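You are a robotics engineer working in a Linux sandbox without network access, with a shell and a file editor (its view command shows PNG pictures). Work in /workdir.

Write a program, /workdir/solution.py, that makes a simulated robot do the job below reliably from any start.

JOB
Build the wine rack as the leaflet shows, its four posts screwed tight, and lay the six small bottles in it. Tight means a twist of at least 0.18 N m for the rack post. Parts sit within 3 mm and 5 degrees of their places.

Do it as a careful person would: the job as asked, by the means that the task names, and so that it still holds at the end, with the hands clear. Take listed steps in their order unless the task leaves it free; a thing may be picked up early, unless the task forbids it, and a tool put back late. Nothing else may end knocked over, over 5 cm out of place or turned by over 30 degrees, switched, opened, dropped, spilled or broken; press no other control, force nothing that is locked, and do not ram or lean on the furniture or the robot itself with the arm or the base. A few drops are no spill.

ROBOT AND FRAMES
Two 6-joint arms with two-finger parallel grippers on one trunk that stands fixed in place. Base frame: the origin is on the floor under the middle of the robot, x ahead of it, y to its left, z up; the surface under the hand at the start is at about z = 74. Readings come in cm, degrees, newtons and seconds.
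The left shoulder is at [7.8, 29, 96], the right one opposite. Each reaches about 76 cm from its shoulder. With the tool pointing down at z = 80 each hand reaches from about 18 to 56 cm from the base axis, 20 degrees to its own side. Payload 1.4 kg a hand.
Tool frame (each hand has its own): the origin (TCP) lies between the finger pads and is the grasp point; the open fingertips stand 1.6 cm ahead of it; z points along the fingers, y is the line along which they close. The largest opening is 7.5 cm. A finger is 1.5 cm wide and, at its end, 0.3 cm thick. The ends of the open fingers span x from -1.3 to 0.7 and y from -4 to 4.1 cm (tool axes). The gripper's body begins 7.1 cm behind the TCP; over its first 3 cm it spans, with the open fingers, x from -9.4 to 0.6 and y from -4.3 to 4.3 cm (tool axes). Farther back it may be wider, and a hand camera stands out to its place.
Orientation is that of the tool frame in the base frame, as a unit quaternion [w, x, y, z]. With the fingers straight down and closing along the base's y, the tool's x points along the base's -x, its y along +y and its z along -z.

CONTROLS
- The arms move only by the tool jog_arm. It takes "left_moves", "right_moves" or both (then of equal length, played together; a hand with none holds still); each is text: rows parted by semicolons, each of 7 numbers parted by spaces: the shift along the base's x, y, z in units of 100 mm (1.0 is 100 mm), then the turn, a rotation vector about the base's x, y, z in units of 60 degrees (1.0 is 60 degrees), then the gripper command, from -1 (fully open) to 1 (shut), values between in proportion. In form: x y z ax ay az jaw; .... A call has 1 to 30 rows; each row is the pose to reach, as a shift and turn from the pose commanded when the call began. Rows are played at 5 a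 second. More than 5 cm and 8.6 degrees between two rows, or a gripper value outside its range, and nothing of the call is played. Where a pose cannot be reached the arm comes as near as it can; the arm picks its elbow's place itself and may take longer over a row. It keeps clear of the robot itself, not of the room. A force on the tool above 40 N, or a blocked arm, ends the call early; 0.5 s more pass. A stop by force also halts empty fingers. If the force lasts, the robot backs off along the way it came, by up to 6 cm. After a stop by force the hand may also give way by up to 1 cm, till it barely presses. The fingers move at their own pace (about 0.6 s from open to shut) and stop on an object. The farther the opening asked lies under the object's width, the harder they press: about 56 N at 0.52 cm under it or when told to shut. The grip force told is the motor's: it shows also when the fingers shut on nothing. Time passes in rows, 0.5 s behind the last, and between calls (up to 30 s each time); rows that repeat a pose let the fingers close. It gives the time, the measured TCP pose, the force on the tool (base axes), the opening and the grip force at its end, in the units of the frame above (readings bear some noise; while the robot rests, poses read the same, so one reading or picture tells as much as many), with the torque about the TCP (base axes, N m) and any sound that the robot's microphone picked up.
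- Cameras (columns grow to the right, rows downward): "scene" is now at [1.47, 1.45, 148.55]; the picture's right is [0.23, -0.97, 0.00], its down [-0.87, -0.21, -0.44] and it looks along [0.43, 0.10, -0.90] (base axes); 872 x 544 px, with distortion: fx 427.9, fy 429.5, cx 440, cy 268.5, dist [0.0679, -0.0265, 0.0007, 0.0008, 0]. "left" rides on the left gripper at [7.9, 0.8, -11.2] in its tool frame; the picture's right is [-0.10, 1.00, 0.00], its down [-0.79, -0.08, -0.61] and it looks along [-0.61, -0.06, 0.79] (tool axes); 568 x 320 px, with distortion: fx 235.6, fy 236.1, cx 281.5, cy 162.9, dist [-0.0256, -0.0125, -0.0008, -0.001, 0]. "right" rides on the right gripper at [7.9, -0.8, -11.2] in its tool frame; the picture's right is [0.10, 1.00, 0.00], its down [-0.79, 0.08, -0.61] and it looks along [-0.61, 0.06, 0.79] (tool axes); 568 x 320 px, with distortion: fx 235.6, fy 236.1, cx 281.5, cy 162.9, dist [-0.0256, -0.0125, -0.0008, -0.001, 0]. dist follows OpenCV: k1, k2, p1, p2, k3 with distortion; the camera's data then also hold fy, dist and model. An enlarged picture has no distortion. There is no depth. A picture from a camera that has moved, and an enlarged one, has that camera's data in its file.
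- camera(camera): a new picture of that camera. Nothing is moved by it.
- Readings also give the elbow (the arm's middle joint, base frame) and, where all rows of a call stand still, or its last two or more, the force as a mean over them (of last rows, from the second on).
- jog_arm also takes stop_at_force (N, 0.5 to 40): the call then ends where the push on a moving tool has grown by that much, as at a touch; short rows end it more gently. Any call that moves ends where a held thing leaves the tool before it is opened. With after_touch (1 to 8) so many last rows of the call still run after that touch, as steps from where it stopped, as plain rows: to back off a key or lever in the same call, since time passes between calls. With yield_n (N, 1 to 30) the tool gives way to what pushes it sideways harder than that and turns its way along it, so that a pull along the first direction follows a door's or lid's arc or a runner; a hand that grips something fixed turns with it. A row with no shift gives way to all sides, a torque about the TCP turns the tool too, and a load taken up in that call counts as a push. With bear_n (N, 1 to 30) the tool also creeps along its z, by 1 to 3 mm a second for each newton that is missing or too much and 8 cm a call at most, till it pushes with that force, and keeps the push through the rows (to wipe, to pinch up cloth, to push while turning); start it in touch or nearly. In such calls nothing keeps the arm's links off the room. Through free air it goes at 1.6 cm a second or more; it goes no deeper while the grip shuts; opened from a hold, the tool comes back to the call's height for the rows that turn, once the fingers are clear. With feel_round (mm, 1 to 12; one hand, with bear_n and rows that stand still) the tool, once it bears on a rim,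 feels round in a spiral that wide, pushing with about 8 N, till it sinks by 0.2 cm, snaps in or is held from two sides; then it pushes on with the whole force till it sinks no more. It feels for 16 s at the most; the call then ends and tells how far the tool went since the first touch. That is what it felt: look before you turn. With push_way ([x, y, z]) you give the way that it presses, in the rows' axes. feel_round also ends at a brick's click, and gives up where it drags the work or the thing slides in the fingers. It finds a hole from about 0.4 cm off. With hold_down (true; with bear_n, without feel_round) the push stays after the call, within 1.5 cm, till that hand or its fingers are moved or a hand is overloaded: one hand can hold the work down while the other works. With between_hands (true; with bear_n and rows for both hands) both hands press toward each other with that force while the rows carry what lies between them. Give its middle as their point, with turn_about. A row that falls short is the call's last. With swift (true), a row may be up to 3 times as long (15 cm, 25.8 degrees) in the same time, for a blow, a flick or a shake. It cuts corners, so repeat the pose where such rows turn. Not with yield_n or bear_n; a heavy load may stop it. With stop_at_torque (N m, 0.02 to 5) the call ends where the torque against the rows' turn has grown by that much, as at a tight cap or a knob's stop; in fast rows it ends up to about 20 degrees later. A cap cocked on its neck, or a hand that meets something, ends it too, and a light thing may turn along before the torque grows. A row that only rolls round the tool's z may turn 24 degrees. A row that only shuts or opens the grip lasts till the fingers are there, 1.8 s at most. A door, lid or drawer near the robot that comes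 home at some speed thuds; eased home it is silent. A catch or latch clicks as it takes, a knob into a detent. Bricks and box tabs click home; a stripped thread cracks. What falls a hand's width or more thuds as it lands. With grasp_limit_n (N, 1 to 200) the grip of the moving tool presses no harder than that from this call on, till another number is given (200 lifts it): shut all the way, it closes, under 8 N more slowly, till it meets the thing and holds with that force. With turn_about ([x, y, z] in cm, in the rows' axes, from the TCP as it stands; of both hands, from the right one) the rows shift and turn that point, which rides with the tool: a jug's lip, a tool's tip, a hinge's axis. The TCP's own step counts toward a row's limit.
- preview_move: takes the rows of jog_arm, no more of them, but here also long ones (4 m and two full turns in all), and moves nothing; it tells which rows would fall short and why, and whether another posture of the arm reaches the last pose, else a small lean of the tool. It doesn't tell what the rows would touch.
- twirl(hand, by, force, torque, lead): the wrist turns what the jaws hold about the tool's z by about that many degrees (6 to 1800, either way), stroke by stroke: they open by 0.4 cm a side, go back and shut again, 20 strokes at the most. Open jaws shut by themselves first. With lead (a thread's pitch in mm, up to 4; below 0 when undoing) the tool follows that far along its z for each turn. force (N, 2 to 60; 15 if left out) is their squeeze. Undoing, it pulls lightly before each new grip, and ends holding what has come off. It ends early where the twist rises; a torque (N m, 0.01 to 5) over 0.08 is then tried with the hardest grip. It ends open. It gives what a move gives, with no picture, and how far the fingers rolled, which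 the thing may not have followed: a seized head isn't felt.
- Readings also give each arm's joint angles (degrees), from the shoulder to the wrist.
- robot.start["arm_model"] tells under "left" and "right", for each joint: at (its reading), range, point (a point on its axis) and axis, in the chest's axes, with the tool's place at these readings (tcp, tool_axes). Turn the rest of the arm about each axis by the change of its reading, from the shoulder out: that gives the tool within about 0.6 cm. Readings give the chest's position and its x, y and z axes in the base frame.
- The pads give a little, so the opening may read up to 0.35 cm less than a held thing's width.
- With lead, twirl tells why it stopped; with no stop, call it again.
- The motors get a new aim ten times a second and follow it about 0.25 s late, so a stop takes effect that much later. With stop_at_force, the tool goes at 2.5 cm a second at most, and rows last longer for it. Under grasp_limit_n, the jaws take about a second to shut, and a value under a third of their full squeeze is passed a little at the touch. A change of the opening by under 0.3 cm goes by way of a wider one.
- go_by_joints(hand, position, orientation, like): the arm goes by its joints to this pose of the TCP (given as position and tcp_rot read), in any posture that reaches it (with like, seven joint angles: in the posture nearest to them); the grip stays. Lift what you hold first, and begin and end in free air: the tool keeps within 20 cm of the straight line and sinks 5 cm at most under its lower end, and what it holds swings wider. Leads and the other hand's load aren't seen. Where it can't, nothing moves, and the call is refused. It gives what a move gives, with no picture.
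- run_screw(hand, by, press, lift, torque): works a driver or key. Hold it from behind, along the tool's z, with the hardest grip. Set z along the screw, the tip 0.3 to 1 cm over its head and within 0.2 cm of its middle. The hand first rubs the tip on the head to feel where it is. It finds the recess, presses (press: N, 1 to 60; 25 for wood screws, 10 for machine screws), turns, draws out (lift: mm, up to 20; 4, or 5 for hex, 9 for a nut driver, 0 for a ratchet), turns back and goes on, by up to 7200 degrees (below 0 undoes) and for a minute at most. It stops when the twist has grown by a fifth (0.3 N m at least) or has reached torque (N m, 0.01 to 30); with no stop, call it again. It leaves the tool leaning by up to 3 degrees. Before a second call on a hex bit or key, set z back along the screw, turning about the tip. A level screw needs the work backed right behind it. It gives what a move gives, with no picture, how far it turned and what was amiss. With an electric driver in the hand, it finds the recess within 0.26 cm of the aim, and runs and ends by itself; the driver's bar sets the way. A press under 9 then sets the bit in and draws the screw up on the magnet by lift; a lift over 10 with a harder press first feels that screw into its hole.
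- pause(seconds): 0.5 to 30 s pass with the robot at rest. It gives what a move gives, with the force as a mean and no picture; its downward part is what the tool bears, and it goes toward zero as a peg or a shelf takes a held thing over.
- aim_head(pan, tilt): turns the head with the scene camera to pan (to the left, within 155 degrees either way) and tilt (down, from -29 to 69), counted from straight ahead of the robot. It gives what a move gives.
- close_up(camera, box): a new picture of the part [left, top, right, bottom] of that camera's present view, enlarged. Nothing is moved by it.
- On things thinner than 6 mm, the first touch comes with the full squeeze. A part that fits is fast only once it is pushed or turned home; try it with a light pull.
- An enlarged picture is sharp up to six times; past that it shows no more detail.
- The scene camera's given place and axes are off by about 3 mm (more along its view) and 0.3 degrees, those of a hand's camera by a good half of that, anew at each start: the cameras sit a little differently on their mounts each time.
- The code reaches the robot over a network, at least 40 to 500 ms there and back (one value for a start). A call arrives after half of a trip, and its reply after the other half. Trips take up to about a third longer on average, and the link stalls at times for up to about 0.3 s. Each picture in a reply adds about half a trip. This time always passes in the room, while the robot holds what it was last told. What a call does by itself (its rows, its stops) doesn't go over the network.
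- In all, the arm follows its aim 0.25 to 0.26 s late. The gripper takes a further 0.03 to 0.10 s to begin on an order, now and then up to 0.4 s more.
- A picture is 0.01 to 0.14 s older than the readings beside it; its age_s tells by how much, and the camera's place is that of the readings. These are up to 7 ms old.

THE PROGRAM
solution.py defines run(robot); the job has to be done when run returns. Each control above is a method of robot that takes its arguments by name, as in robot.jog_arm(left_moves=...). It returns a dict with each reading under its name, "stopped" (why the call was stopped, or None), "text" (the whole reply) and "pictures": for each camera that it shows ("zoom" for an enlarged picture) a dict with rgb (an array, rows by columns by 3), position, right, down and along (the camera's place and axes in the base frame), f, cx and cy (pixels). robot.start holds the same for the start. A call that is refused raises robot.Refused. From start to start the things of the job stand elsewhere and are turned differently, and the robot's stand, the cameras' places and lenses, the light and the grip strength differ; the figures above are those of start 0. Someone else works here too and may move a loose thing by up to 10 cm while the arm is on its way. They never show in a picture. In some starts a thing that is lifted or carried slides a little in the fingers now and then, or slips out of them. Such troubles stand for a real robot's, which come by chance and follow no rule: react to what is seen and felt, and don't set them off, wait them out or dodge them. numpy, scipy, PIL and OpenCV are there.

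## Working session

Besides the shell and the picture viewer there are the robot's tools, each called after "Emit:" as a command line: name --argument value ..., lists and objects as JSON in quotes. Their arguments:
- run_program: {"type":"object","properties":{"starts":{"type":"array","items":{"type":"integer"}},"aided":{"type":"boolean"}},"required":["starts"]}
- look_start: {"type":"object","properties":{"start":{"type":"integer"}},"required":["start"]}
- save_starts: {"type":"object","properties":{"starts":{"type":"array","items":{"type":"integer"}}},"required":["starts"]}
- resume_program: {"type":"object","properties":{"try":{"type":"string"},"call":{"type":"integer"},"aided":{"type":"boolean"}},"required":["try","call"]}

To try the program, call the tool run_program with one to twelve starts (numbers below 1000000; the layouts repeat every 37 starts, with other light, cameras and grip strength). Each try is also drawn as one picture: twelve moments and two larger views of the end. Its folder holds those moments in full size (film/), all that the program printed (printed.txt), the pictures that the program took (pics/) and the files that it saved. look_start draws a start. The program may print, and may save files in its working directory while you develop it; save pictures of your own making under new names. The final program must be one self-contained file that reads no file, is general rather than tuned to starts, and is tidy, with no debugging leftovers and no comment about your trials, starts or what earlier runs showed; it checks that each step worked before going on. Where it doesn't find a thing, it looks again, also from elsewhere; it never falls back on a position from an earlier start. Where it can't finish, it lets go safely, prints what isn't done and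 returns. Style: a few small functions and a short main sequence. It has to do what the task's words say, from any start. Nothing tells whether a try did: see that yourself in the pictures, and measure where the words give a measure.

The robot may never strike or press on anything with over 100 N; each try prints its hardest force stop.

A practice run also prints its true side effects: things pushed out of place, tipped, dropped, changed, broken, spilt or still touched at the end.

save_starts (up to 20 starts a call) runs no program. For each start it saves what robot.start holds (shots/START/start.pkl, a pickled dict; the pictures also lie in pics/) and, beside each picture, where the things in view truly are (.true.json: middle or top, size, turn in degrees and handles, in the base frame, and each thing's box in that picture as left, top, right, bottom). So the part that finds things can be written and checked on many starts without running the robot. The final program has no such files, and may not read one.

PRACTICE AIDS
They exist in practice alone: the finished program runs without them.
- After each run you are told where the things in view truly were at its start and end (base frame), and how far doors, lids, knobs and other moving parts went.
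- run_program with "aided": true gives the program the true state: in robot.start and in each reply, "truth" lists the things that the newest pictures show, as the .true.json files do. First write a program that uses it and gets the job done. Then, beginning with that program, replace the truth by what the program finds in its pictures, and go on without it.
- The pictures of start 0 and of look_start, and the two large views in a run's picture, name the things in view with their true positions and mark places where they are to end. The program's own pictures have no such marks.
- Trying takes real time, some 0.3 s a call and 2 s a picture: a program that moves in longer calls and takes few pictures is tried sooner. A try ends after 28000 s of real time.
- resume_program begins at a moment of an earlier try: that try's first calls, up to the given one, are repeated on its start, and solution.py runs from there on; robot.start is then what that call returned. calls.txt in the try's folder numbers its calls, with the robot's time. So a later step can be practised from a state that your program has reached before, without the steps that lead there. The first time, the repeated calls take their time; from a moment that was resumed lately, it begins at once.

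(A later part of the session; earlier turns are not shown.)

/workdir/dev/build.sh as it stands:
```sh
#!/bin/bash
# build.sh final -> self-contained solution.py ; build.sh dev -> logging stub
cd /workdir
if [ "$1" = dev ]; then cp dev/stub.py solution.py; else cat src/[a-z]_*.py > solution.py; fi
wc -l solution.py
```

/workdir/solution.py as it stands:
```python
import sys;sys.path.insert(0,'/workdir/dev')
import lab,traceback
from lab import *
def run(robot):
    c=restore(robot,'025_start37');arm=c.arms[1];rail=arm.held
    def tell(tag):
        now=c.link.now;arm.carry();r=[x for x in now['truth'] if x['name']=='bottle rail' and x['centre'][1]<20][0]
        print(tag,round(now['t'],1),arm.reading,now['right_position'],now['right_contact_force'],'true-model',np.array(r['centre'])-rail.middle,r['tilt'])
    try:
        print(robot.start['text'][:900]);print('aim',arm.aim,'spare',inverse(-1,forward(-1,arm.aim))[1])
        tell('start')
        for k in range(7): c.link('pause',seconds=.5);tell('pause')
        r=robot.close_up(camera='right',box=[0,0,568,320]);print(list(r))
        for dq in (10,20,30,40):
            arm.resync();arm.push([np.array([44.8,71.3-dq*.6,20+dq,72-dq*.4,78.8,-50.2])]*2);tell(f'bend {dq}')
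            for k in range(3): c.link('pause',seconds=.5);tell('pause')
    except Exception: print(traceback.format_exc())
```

```bash
cd /workdir && cat src/h_handle.py src/i_base.py src/j_job.py; cat dev/stub.py dev/hooks.py
```

```text
# ---------------------------------------------------------------- taking things and putting them down

def sight(cell, arm, body, cov):
    """Looks with the hand's camera and makes sure of where these things, one body, are, as far as they show."""
    picture, _ = cell.look(arm)
    share, count = cell.track([picture], body, cov)
    if share < 0.5 and count >= FEW:
        raise Trouble(f'the {body[0].kind.name} is not where it was')
    return picture


def two_views(cell, arm, thing):
    """Enlarged pictures of a thing at the rack, from the hand and from the head. Both cameras are placed by the rack."""
    whole = sight(cell, arm, cell.rack, sliding(0.3, 0.7))
    near, above = arm.picture(GRIP_VIEW), cell.close_up(cell.rack + [thing])
    above.T = inv(search([above], cell.rack, cell.things, cell.base.middle, spread([0.3, 0.3, 0.1], [0.05, 0.05, 0.5]))) @ above.T
    adjust([whole, near, above], cell.rack, cell.things,
           [([whole, near], arm.T[:3, 3], spread(0.2, 0.4)), ([above], cell.base.middle, spread(0.2, [0.05, 0.05, 0.4]))], (3, 2, 1.5))
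    return [near, above]


def reach_for(cell, step, body):
    """Brings the open fingers round the step's thing (a part of body), looking at it again and again on the way."""
    arm, tool = step.arm, step.source @ step.grasp.G
    hold, openings = inv(body[0].T) @ tool, (3.0, 2.4, 1.9, 1.4)
    costs = [judge(cell, arm, step.thing, step.source, step.grasp, opening=opening)[0][0] + 0.25 * k for k, opening in enumerate(openings)]
    q, margin = arm.reach(shift(z=np.array([12.0, 8, 4, 0])) @ tool @ shift(z=-APPROACH))
    arm.set_jaw(step.grasp.width + openings[np.argmin(costs)])
    cell.travel(arm, q[np.argmax(np.minimum(margin / 2, cell.clearance(arm, q)).clip(max=1.5))])
    picture, _ = cell.look(arm)
    if cell.wary and weed(cell, picture):
        raise Trouble('something has been moved')
    cell.track([picture], body, leeway(body[0], 0.5))
    cell.travel(arm, arm.joints(body[0].T @ hold @ shift(z=-APPROACH)))
    sight(cell, arm, body, leeway(body[0], 0.5))
    arm.glide(body[0].T @ hold @ shift(z=-0.55 * APPROACH))
    sight(cell, arm, body, leeway(body[0], 0.25))
    arm.glide(body[0].T @ hold @ shift(z=-0.4 * APPROACH))
    arm.settle(body[0].T @ hold @ shift(z=-0.4 * APPROACH), 0.3)
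    arm.glide(body[0].T @ hold)
    arm.settle(body[0].T @ hold, 0.2)


def shut(arm, grasp, force):
    arm.set_jaw(0, grasp_limit_n=force)
    if abs(arm.width - grasp.width) > 0.4:
        arm.push([arm.aim] * 5)
    if abs(arm.width - grasp.width) > 0.4:
        arm.set_jaw(grasp.width + 2)
        raise Trouble('the fingers did not close on it')


def squared(kind, grip):
    """The thing's pose in the hand once the pads have centred it and turned it to fit."""
    across = unit(np.cross(grip[:3, 2], [0, 1, 0]))
    side = np.cross(across, grip[:3, 2]) if kind.round else grip[:3, 1]
    grip = twist(np.r_[0, 0, 0, np.cross(side * np.sign(side[1]), [0, 1, 0])], np.zeros(3)) @ grip
    return shift(y=-grip[1, 3]) @ grip


def see_grip(cell, arm, pictures, doubt=1.0):
    """Sees how the held thing sits in the fingers; it may have slid or turned between the pads. False if it is not made out."""
    axes = np.kron(np.eye(2), arm.T[:3, :3])
    slight, slid = spread(0.25, [0.7, doubt, 0.7]), spread([0.9, 0.2, 0.9], [0.8, 9, 0.8])
    tries, before = [], arm.held.T
    for cov, handicap in ((slight, 0), (slid, 0.06), (slid, 0.06)):
        arm.held.T = before
        tries.append((cell.track(pictures, [arm.held], axes @ cov @ axes.T, arm.T[:3, 3])[0] - handicap, arm.held.T))
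        if tries[-1][0] > 0.82:
            break
    share, arm.held.T = max(tries, key=lambda pair: pair[0])
    arm.grip = inv(arm.T) @ arm.held.T
    return share > 0.45


def check_grip(cell, arm, pictures, doubt=1.0):
    if arm.width < EMPTY or not see_grip(cell, arm, pictures, doubt):
        raise Trouble(f'the {arm.held.kind.name} does not sit in the fingers as it should')


def lift(arm, height):
    top = shift(z=height) @ arm.T
    for _ in range(3):
        if (top - arm.T)[2, 3] > 1.2:
            arm.withdraw(top)


def pick(cell, step):
    arm, thing, planned = step.arm, step.thing, inv(step.thing.T) @ step.source
    cell.misses.append((arm, step.source @ step.grasp.G))
    reach_for(cell, step, [thing])
    shut(arm, step.grasp, 200)
    arm.held, arm.grip = thing, squared(thing.kind, inv(arm.T) @ thing.T @ planned)
    lift(arm, LIFT + 2 * (thing.kind is BOTTLE))
    check_grip(cell, arm, [arm.picture(GRIP_VIEW)], 2)
    cell.misses.pop()


def let_go(arm, opening=1.5):
    arm.relax()
    arm.held = None
    arm.set_jaw(max(arm.jaw, arm.width + opening * (arm.jaw == 0)))
    arm.withdraw(arm.T @ shift(z=-APPROACH))


def carry(cell, arm, goal, height=LIFT):
    cell.travel(arm, arm.joints(shift(z=height) @ goal @ inv(arm.grip)))


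def set_down(cell, arm, goal):
    thing = arm.held
    carry(cell, arm, goal)
    cell.look(arm)
    see_grip(cell, arm, [arm.picture(GRIP_VIEW)])
    for height in (2, 0.8):
        arm.glide(shift(z=height) @ goal @ inv(arm.grip))
    arm.glide(shift(z=-0.35) @ goal @ inv(arm.grip), 0.5, free=False)
    thing.T = shift(*(thing.T - goal)[:2, 3]) @ goal
    let_go(arm, 2)
    sight(cell, arm, [thing], leeway(thing, 0.7))


def put_away(cell, arm):
    """Puts what the hand holds on the nearest free spot."""
    thing, grasp = arm.held, Grasp(inv(arm.grip), arm.width, 0)
    spots, costs = free_spots(cell, thing, thing.kind.rests[:1 + thing.kind.round], 300)
    for spot in spots[np.argsort(costs + 3 * (cell.base.dist(spots[:, :3, 3]) < 5))]:
        ways = judge(cell, arm, thing, spot, grasp)[0]
        if ways.min() < BLOCKED / 2:
            return set_down(cell, arm, spot @ thing.kind.symmetries[ways.argmin()])
    raise Trouble(f'no room to put the {thing.kind.name} down')


def leave_here(cell, arm):
    """Lowers what the hand holds till it meets something, and lets go."""
    q, margin = arm.nearest(shift(z=-np.arange(0, 40, 0.5)) @ arm.T)
    arm.follow(q[:1 + np.cumprod((margin > 0) & (cell.clearance(arm, q) > -0.3))[1:].sum()], free=False)
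    let_go(arm)


# ---------------------------------------------------------------- building things in

class Fitting:
    """The thing that an arm holds, and its place in the base's frame."""

    def __init__(self, cell, arm, place):
        self.cell, self.arm, self.thing, self.place = cell, arm, arm.held, place
        self.aside = np.eye(4)

    def tool(self, height):
        return shift(z=height) @ self.cell.base.T @ self.place @ self.aside @ inv(self.arm.grip)

    def off(self, place):
        """How far the thing's ends are from a place, in the base's axes."""
        ends = self.thing.kind.ends
        return apply(inv(self.cell.base.T) @ self.thing.T, ends) - apply(place, ends)

    @property
    def miss(self):
        return self.off(self.place)

    def watch(self, doubt=1.0):
        check_grip(self.cell, self.arm, two_views(self.cell, self.arm, self.thing), doubt)

    def arrive(self, height):
        """Brings the thing over its place, and makes sure that the hand has room there with the grip as it now is."""
        cell, arm = self.cell, self.arm
        carry(cell, arm, cell.base.T @ self.place, max(LIFT, height + 3))
        self.watch()
        centres, radii = arm.balls(arm.joints(self.tool(0)))
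        if min(cell.gaps(centres, radii, [self.thing]).values()) < -0.5:
            raise Trouble(f'the {self.thing.kind.name} has slid in the fingers')

    def hover(self, height, within):
        """Comes down in steps. As they all go one way the joints' friction stays the same, and each can make up for the last one's error."""
        for attempt in range(3):
            for above in (1.9, 1.2, 0.6, 0):
                self.arm.glide(self.tool(height + above))
                if attempt == 0 and above > 1.5:
                    self.watch()
                if self.miss[:, 2].min() > height + above + 2:
                    raise Trouble(f'something is in the way of the {self.thing.kind.name}')
            if norm(self.off(self.place @ self.aside)[:2 - (self.thing.kind is POST), :2], axis=1).max() < within * (1 + attempt / 3):
                return

    def thread(self, pin, seat):
        """Puts the thing's holes over pins that reach so high above its place, till it is no higher than seat."""
        self.arrive(pin)
        for attempt in range(12):
            self.hover(pin + 0.3, 0.12)
            self.arm.glide(self.tool(pin - 1), 0.5, free=False)
            for size in (None, 0.3, 0.6, 0.8):
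                self.watch(2)
                highest = self.miss[:, 2].max()
                if highest < seat and np.abs(self.miss[0, :2]).max() < 0.3:
                    return
                if highest > pin - 0.3 or size == 0.8 or np.abs(self.miss[:, :2]).max() > 0.6:
                    break
                if size:
                    self.arm.wiggle(self.tool(seat - 1.3), size)
                else:
                    self.arm.glide(self.tool(seat - 1), 0.6, free=False)
            self.arm.withdraw(shift(z=pin + 1.5 - self.miss[:, 2].min()) @ self.arm.T)
            x, y, yaw = RNG.normal(size=3) * min(0.025 * attempt, 0.1)
            self.aside = shift(x, y) @ turn('z', 3 * yaw)
        raise Trouble(f'the {self.thing.kind.name} does not go on')

    def lay(self):
        """Lays a bottle into the notches."""
        self.arrive(0)
        for attempt in range(6):
            self.hover(0.4, 0.2)
            self.arm.glide(self.tool(-0.3), 0.5, free=False)
            self.watch(2)
            if (np.abs(self.miss) < [0.45, 0.13 + 0.02 * attempt, 0.5 + 0.1 * attempt]).all():
                return
        raise Trouble('the bottle does not lie well')

    def finish(self):
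        """Lets go, and sees that the thing sits in its place."""
        cell, thing = self.cell, self.thing
        let_go(self.arm)
        thing.T = cell.base.T @ self.place
        share = cell.track(two_views(cell, self.arm, thing), [thing], spread(0.3, 1))[0]
        if share < 0.5 or (np.abs(self.miss) > ([0.6, 0.55, 0.8] if thing.kind is BOTTLE else [0.35, 0.35, 0.4])).any():
            raise Trouble(f'the {thing.kind.name} does not sit in its place')
        thing.T = cell.base.T @ shift(y=self.miss[:, 1].mean() / 2 * (thing.kind is BOTTLE)) @ self.place
        cell.rack.append(thing)


# ---------------------------------------------------------------- screwing the posts

SQUEEZE, FREE, TIGHT, LONGEST_STROKE = 200, 0.22, 0.42, 165


def stroke_ends(cell, arm, post, grasp):
    """The angles about the post, counted from its x, between which the hand is free to turn."""
    free = judge(cell, arm, post, post.T, grasp, opening=2.4)[0] < BLOCKED / 2
    up, down = (15 * np.argmin(np.r_[way[:12], False]) for way in (free[1:], free[:0:-1]))
    if up + down < 45:
        raise Trouble('no room to turn the post')
    up = min(up, max(LONGEST_STROKE - down, (LONGEST_STROKE + up - down) / 2))
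    return up, -min(down, LONGEST_STROKE - up)


def screw(cell, arm, post, grasp):
    """Turns a post, which the fingers are round, stroke by stroke till it withstands a firm twist."""
    top, bottom = stroke_ends(cell, arm, post, grasp)

    def angle():
        return heading((inv(post.T) @ arm.T @ inv(grasp.G))[:3, 0])

    def arc(by, tool, height):
        turns = turn('z', np.linspace(0, by, 2 + int(abs(by) / 7.5))[1:])
        return arm.nearest(post.T @ shift(z=height) @ turns @ inv(post.T) @ tool)[0]

    def withstands(tool):
        for by in (5, 9, 13):
            arm.push(arm.leads(arc(-by, tool, 0)[[-1, -1, -1]]))
            if not FREE < arm.torque[2] < TIGHT:
                break
        return arm.torque[2] >= TIGHT

    for stroke in range(1900 // int(top - bottom)):
        shut(arm, grasp, SQUEEZE)
        if stroke and withstands(arm.T):
            return let_go(arm, 2.4)
        if angle() > bottom + 5:
            arm.play(arm.leads(arc(bottom - angle(), arm.T, -0.15)), stop_at_torque=0.3)
        arm.held = None
        arm.set_jaw(grasp.width + 2.4)
        arm.follow(arc(top - angle(), post.T @ turn('z', angle()) @ grasp.G, 0.1))
        if stroke % 4 == 0:
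            sight(cell, arm, cell.rack, sliding(0.3, 0.7))
        arm.settle(shift(z=0.1) @ post.T @ turn('z', top) @ grasp.G, 0.2)
    raise Trouble('the post does not get tight')


def tighten(cell, arm, post, grasp):
    """Screws the post, and sees that it has gone all the way down."""
    screw(cell, arm, post, grasp)
    seen = Thing(POST, post.T)
    pictures, others = two_views(cell, arm, post), [t for t in cell.things if t is not post]
    adjust(pictures, [seen], others, [([seen], seen.middle, spread([0.1, 0.1, 0.4], 0.5))], (8, 5, 3, 2, 1.5))
    if support(pictures, [seen], others)[0] < 0.5 or seen.middle[2] - post.middle[2] > 0.3:
        raise Trouble('the post is not screwed down')
    cell.slack.remove(post)


def tighten_again(cell, post):
    grasp = GRASPS[POST][0]
    costs = [judge(cell, arm, post, post.T, grasp, 7)[0] for arm in cell.arms]
    arm, way = np.unravel_index(np.argmin(costs), np.shape(costs))
    if costs[arm][way] > BLOCKED / 2:
        raise Trouble('the post is out of reach')
    post.T = post.T @ POST.symmetries[way]
    reach_for(cell, Step(0, cell.arms[arm], post, grasp, post.T, post.T, True, []), cell.rack)
    tighten(cell, cell.arms[arm], post, grasp)


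# ---------------------------------------------------------------- one carry

def build_in(cell, step, place):
    fitting, thing = Fitting(cell, step.arm, place), step.thing
    if thing.kind is POST:
        fitting.thread(STUD_TOP - SLAB - TAB, 0.7)
        step.arm.held, thing.T = None, cell.base.T @ place
        cell.rack.append(thing)
        cell.slack.append(thing)
        return tighten(cell, step.arm, thing, step.grasp)
    if thing.kind is BOTTLE:
        fitting.lay()
    else:
        fitting.thread((STUD_TOP if place[2, 3] < STUD_TOP else SLAB + TAB + POST.size[2]) - place[2, 3], 0.5)
    fitting.finish()


def perform(cell, step):
    """Makes one carry; or, if things are in its way, takes one of them aside."""
    for _ in range(3):
        if step.blockers:
            step = step_aside(cell, step.blockers[0])
    if step.blockers:
        raise Trouble(f'too much is in the way of the {step.thing.kind.name}')
    place = inv(cell.base.T) @ step.goal
    pick(cell, step)
    if step.final:
        build_in(cell, step, place)
    else:
        set_down(cell, step.arm, step.goal)


# ---------------------------------------------------------------- dragging the base to where both arms reach it

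GYRATION = 10.0
RIM = np.r_[grid(np.linspace(-15.5, 15.5, 7), (-7.8, 7.8), 0.5), grid((-15.5, 15.5), (-2.6, 2.6), 0.5)]


def dragged(T, stud, ways, steps):
    """The poses that the base passes through while one stud is moved, again and again, by each of the ways."""
    poses = [np.tile(T, (len(ways), 1, 1))]
    for _ in range(steps):
        r = poses[-1][:, :3, :3] @ stud
        spin = np.cross(r, ways)[:, 2] / (GYRATION ** 2 + stud @ stud)
        at = poses[-1][:, :3, 3] + r
        poses.append(shift(*(at + ways).T) @ turn('z', np.degrees(spin)) @ shift(*-at.T) @ poses[-1])
    return np.stack(poses[1:], 1)


def base_is_placed(cell):
    """Whether the base is near enough to the building site; the more drags have been made, the less is asked."""
    offset = inv(building_site(cell)) @ cell.base.T
    return np.abs(offset[[0, 1, 1], [3, 3, 0]] / [6, 4, 0.18]).max() < 1 + max(0, cell.drags - 8) / 4


def drags(cell):
    """All drags (stud, shift, poses passed), those that bring the base nearest to the building site first."""
    site, ways, found = building_site(cell), ring((0, 0, 0), 1, 24)[0], []
    for stud in STUDS:
        poses = dragged(cell.base.T, stud, ways, 16)
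        rim = apply(poses, RIM)
        far = np.min([((rim - apply(site @ S, RIM)) ** 2).sum(-1).mean(-1) for S in BASE.symmetries], 0) ** 0.5
        for thing in cell.all(BOARD, LEAFLET):
            def depth(P):
                return (thing.kind.size[:2] / 2 + 0.3 - np.abs(apply(inv(thing.T), P)[..., :2])).min(-1).max(-1).clip(0)
            crush = depth(rim) if thing.kind is BOARD else (1.5 - thing.dist(rim).min(-1)).clip(0)
            far += 6 * np.maximum.accumulate((crush - crush[:, 0].min()).clip(0), 1)
        found += [(far[k, n] + 0.08 * n, stud, ways[k] * (n + 1), poses[k, :n + 1]) for k, n in enumerate(1 + far[:, 1:].argmin(1))]
    return [drag[1:] for drag in sorted(found, key=lambda drag: drag[0])]


def drag_step(cell, stud, way, poses):
    """How to make this drag, or None if no arm can."""
    thing, steps = Thing(STUD, cell.base.T @ shift(*stud)), []
    rest = copy.copy(cell)
    rest.things = [t for t in cell.things if t is not cell.base]
    for arm, grasp in itertools.product(cell.arms, GRASPS[STUD]):
        ways = [judge(rest, arm, thing, shift(*way * part) @ thing.T, grasp) for part in (0, 0.5, 1.1)]
        costs = np.max([costs for costs, _ in ways], 0) + grasp.cost
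        source, k = thing.T @ STUD.symmetries[costs.argmin()], costs.argmin()
        steps.append(Step(costs.min(), arm, thing, grasp, source, shift(*way) @ source, False, [t for _, blockers in ways for t in blockers[k]]))
    step = min(steps, key=lambda step: step.cost)
    swept = apply(poses, BASE.balls[:, :3])
    step.blockers.extend(t for t in cell.loose() if t.dist(swept).min() < 1.8 and t.dist(swept).min() < t.dist(cell.base.balls[0]).min() + 0.3)
    return step if step.cost < np.inf else None


def haul(arm, way):
    """Moves the tool by this level shift, aiming beyond it as far as the soft arm gives. Tells how far it went."""
    start, beyond = arm.T, 0.7
    with contextlib.suppress(Trouble):
        for _ in range(3):
            arm.glide(shift(*way + beyond * unit(way)) @ start, 0.7, free=False)
            lack = norm(way) - (arm.T - start)[:3, 3] @ unit(way)
            if lack < 1.5:
                break
            beyond += min(lack, 2.5)
    return (arm.T - start)[:3, 3] * [1, 1, 0]


def drag_base(cell):
    """Makes one drag by a stud; or, if things are in its way, takes one of them aside."""
    for stud, way, poses in drags(cell)[:40]:
        step = drag_step(cell, stud, way, poses)
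        if step and step.blockers:
            return perform(cell, step)
        if step:
            break
    else:
        raise Trouble('the base is out of reach')
    reach_for(cell, step, cell.rack)
    shut(step.arm, step.grasp, 25)
    cell.drags += 1
    cell.base.T = dragged(cell.base.T, stud, haul(step.arm, way)[None] / 16, 16)[0, -1]
    let_go(step.arm, 2.5)
    if cell.track([cell.close_up(cell.rack, 30)], cell.rack, sliding(1.2, 7))[0] < 0.6:
        raise Trouble('the base is not where it should be')


# ---------------------------------------------------------------- the job

def rail_slots(z):
    return [(BOTTLE_RAIL, [shift(0, 5.5, z)]), (NECK_RAIL, [shift(0, -5.5, z)])]


def bottle_slots(z):
    return [(BOTTLE, [shift(x, BOTTLE_SHIFT, z + BOTTLE_AXIS) @ turn('x', 90) for x in (-7.5, 0, 7.5)])]


UPPER = SLAB + TAB + POST_BODY
LEAFLET_STEPS = {'the lower rails': rail_slots(SLAB),
                 'the posts': [(POST, [shift(x, y, SLAB + TAB) for x, y, _ in STUDS])],
                 'the lower bottles': bottle_slots(SLAB),
                 'the upper rails': rail_slots(UPPER),
                 'the cross ties': [(TIE, [shift(x, 0, UPPER + TAB) @ turn('z', 90) for x in (-13.5, 13.5)])],
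                 'the upper bottles': bottle_slots(UPPER)}


def empty_slots(cell, kind, slots):
    built = [apply(inv(cell.base.T), t.middle) for t in cell.rack if t.kind is kind]
    return [slot for slot in slots if all(norm(apply(slot, kind.middle) - middle) > 2 for middle in built)]


def to_do(cell):
    """The steps of the leaflet that are not done, each with a kind of thing and the slots still empty for it."""
    steps = [(name, kind, empty_slots(cell, kind, slots)) for name, groups in LEAFLET_STEPS.items() for kind, slots in groups]
    return [(name, kind, slots) for name, kind, slots in steps if slots or kind is POST and cell.slack]


def work(cell):
    """Does the next thing that has to be done."""
    if len(cell.rack) == 1:
        if not base_is_placed(cell):
            return drag_base(cell)
        cell.base.T = cell.base.T @ BASE.symmetries[int(cell.base.T[0, 1] < 0)]
    if cell.slack:
        return tighten_again(cell, cell.slack[0])
    _, kind, slots = to_do(cell)[0]
    if not cell.loose([kind]):
        raise Trouble(f'no {kind.name} was found')
    perform(cell, best_step(cell, cell.loose([kind]), cell.base.T @ np.array(slots)))


def inspect(cell):
    """Looks at the finished rack from the head, with the arms out of the way."""
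    for arm in cell.arms:
        cell.park(arm)
    picture = cell.close_up(cell.rack, 20)
    if cell.track([picture], cell.rack, sliding(0.5, 1.5))[0] < 0.5 or weed(cell, picture, cell.rack[1:]):
        raise Trouble('a part has left its place')


def free_hand(cell, arm, urgent):
    """Leaves the hand empty and clear of everything."""
    if arm.held and arm.width < EMPTY:
        cell.things.remove(arm.held)
        arm.held = None
    if arm.held and urgent:
        leave_here(cell, arm)
    elif arm.held:
        if cell.clearance(arm, arm.q) < 2:
            lift(arm, LIFT)
        put_away(cell, arm)
    elif not arm.parked and cell.clearance(arm, arm.q) < 1.5:
        let_go(arm)


def persist(cell):
    """Works till all is done. After a trouble, everything is put down and looked for anew."""
    troubles, built = [], 0
    for _ in range(150):
        try:
            if troubles and troubles[-1]:
                for arm in cell.arms:
                    free_hand(cell, arm, troubles[-4:] == [True] * 4)
                survey(cell)
            if not to_do(cell):
                return inspect(cell)
            cell.wary = not any(troubles[-1:])
            work(cell)
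            troubles.append(False)
        except (Trouble, ValueError) as trouble:
            print(f'trouble: {trouble}')
            troubles.append(True)
        if len(cell.rack) - len(cell.slack) > built:
            troubles, built = troubles[-1:], len(cell.rack) - len(cell.slack)
        if sum(troubles) > 10:
            return


def clear_away(cell):
    for arm, urgent in itertools.product(cell.arms, (False, True)):
        try:
            free_hand(cell, arm, urgent)
            cell.park(arm)
        except Trouble as trouble:
            print(f'trouble: {trouble}')


def run(robot):
    cell = Cell(robot)
    try:
        get_ready(cell)
    except Trouble as trouble:
        return print(f'{trouble}; nothing is done')
    persist(cell)
    clear_away(cell)
    left = dict.fromkeys(name for name, _, _ in to_do(cell))
    print(f'not done: {", ".join(left)}' if left else 'done')
import sys;sys.path.insert(0,'/workdir/dev')
import lab,time,traceback
def run(robot):
    t0=time.time()
    try: lab.run(robot)
    except Exception: print(traceback.format_exc());lab.log(traceback.format_exc())
    lab.keep();print(round(time.time()-t0),'s real',round(time.process_time()),'s cpu')
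def callers():
    f=sys._getframe(1);L=[]
    while f and len(L)<7: L.append(f.f_code.co_name);f=f.f_back
    return L
def truth_of(c,t):
    L=[r for r in c.link.now.get('truth',[]) if KINDS.get(r['name']) is t.kind]
    if not L: return ''
    r=min(L,key=lambda r:norm(t.middle-r['centre']));return f"true-model {np.array(r['centre'])-t.middle} yaw {r['yaw']} tilt {r['tilt']}"
def sname(s): return f"{s.arm.name[0]} {nm(s.thing)} g{[g is s.grasp for g in GRASPS[s.thing.kind]].index(True)} cost {s.cost:.1f} -> {s.goal[:3,3]} {'FINAL' if s.final else ''} {[nm(b) for b in s.blockers]}"
@wrap(G,'pick')
def _(old,c,s):
    log('PICK',f'call {NCALL[0]}',sname(s),truth_of(c,s.thing));old(c,s);log(' picked',s.arm.width,'grip',tw(inv(s.grasp.G),s.arm.grip))
@wrap(G,'perform')
def _(old,c,s):
    if s.blockers: log('BLOCKED',sname(s))
    old(c,s)
@wrap(G,'shut')
def _(old,arm,g,f):
    try: old(arm,g,f)
    finally: log('  shut',arm.width)
@wrap(G,'survey')
def _(old,c): log('SURVEY',f'call {NCALL[0]}');old(c)
@wrap(G,'work')
def _(old,c):
    if c.link.now['t']>float(open('/workdir/dev/limit.txt').read()): raise KeyError('time limit')
    try: old(c)
    except ValueError: log('CRASH',traceback.format_exc());raise
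@wrap(G,'tighten')
def _(old,c,arm,post,g):
    try: old(c,arm,post,g)
    finally: log('FINISH',nm(post),truth_of(c,post),'| base',truth_of(c,c.base))
@wrap(G,'adjust')
def _(old,ps,ts,others,groups,*a,**k):
    r=old(ps,ts,others,groups,*a,**k);who=callers()[2]
    if who=='tighten': log(' post seen',r[0]/TWIST_UNITS,support(ps,ts,others),[dump(p,others+ts,'post') for p in ps])
    if who=='two_views': log('  views',r[0]/np.tile(TWIST_UNITS,2))
    return r
@wrap(G,'haul')
def _(old,arm,way):
    r=old(arm,way);log('  haul',way,r,CELL[0].link.now[arm.name+'_contact_force']);return r
@wrap(Fitting,'hover')
def _(old,f,*a):
    n=NCALL[0];old(f,*a);log(' hover',NCALL[0]-n,f.miss.ravel())
@wrap(G,'drag_base')
def _(old,c):
    log('DRAG',f'call {NCALL[0]}',c.base.middle,heading(c.base.T[:3,0]).round(1),truth_of(c,c.base));old(c)
@wrap(G,'weed')
def _(old,c,p,*a):
    r=old(c,p,*a)
    if r: log(' WEEDED',[nm(t) for t in r])
    return r
@wrap(Fitting,'watch')
def _(old,f,*a):
    old(f,*a);log(' watch miss',f.miss.ravel(),truth_of(f.cell,f.thing),'| base',truth_of(f.cell,f.cell.base))
@wrap(Fitting,'finish')
def _(old,f):
    try: old(f)
    finally: log('FINISH',nm(f.thing),'miss',f.miss.ravel(),truth_of(f.cell,f.thing),'| base',truth_of(f.cell,f.cell.base))
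@wrap(Arm,'wiggle')
def _(old,arm,T,size,*a):
    old(arm,T,size,*a);log('  wiggle',size,tw(T,arm.T),CELL[0].link.now[arm.name+'_contact_force'])
@wrap(Arm,'play')
def _(old,arm,aims,*a,**k):
    q=arm.q;r=old(arm,aims,*a,**k)
    if 'stop_at_torque' in k or len(aims)==3 and 'withstands' in callers():
        log('  stroke' if k else '  trial',(r or '')[11:50],'J6',q[5].round(1),arm.q[5].round(1),'z',arm.T[2,3].round(2),'w',arm.width,arm.torque,CELL[0].link.now[arm.name+'_contact_force'],truth_of(CELL[0],CELL[0].slack[0])[-20:].replace('yaw','Y'))
    return r
_tinit=Trouble.__init__
def _t(self,*a): Exception.__init__(self,*a);log('TROUBLE',f'call {NCALL[0]}',*a)
Trouble.__init__=_t
@wrap(G,'clear_away')
def _(old,c):
    old(c)
    p=c.close_up(c.rack,20);log('ENDVIEW',dump(p,c.things,'end'),c.track([p],c.rack,sliding(.5,1.5)),[f"{t.kind.name[:6]} %.2f %.2f"%refine(p,Thing(t.kind,t.T),[o for o in c.things if o is not t],spread(.3,[.5,.5,2])) for t in c.rack[1:]])
```

```bash
cd /workdir && cp -r src dev/src_027 && dev/build.sh dev && cat dev/sum.sh dev/lg.sh && df -h . | tail -1 && du -sh runs
```

```text
7 solution.py
#!/bin/bash
# sum.sh run start : one line for each carry
grep -E "PICK|DRAG|wiggle|watch|hover|FINISH|TROUBLE|CRASH|WEEDED|stroke|trial" /workdir/runs/$1_start$2/log.txt | sed -E 's/\[ +/[/g; s/ +\]/]/g; s/  +/ /g' | awk '
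/PICK/{printf "\n%d c%s %s %s %s %s: ", $1,$4,$5,$6,$7,$8; h=0} /DRAG/{printf "\n%d DRAG ",$1} /wiggle/{printf "w "; h=1} /hover/{printf "h%s ",$3; h=1}
/watch/{ if(h) printf "(%.2f %.2f %.1f|%.2f %.1f) ", substr($4,2),$5,$6,$8,$9; if ($6<1.9 && h) h=1; else h=0} /FINISH/{printf "FIN "} /WEEDED/{printf "WEEDED "} /CRASH/{printf "CRASH "} / stroke /{printf ($3=="J6")?"s":"S"} 
/TROUBLE/{$1=$2=$3="";printf "\n   TR%s ",substr($0,1,90)}' | sed -E 's/0\././g' | cut -c1-${W:-400}; echo
#!/bin/bash
# lg.sh run start from to [pattern to drop]
awk -v a=$3 -v b=$4 '$1+0>=a && $1+0<=b' /workdir/runs/$1_start$2/log.txt | grep -Ev "${5:-^$}" | sed -E 's/ sag .*//; s/\[ +/[/g; s/ +\]/]/g; s/  +/ /g; s/ off \[.*\] sup/ sup/; s/yaw [-0-9.]+ tilt/tilt/g' | cut -c1-${W:-190}
/dev/vda        252G  7.8G   74G  10% /
6.2G	runs
```

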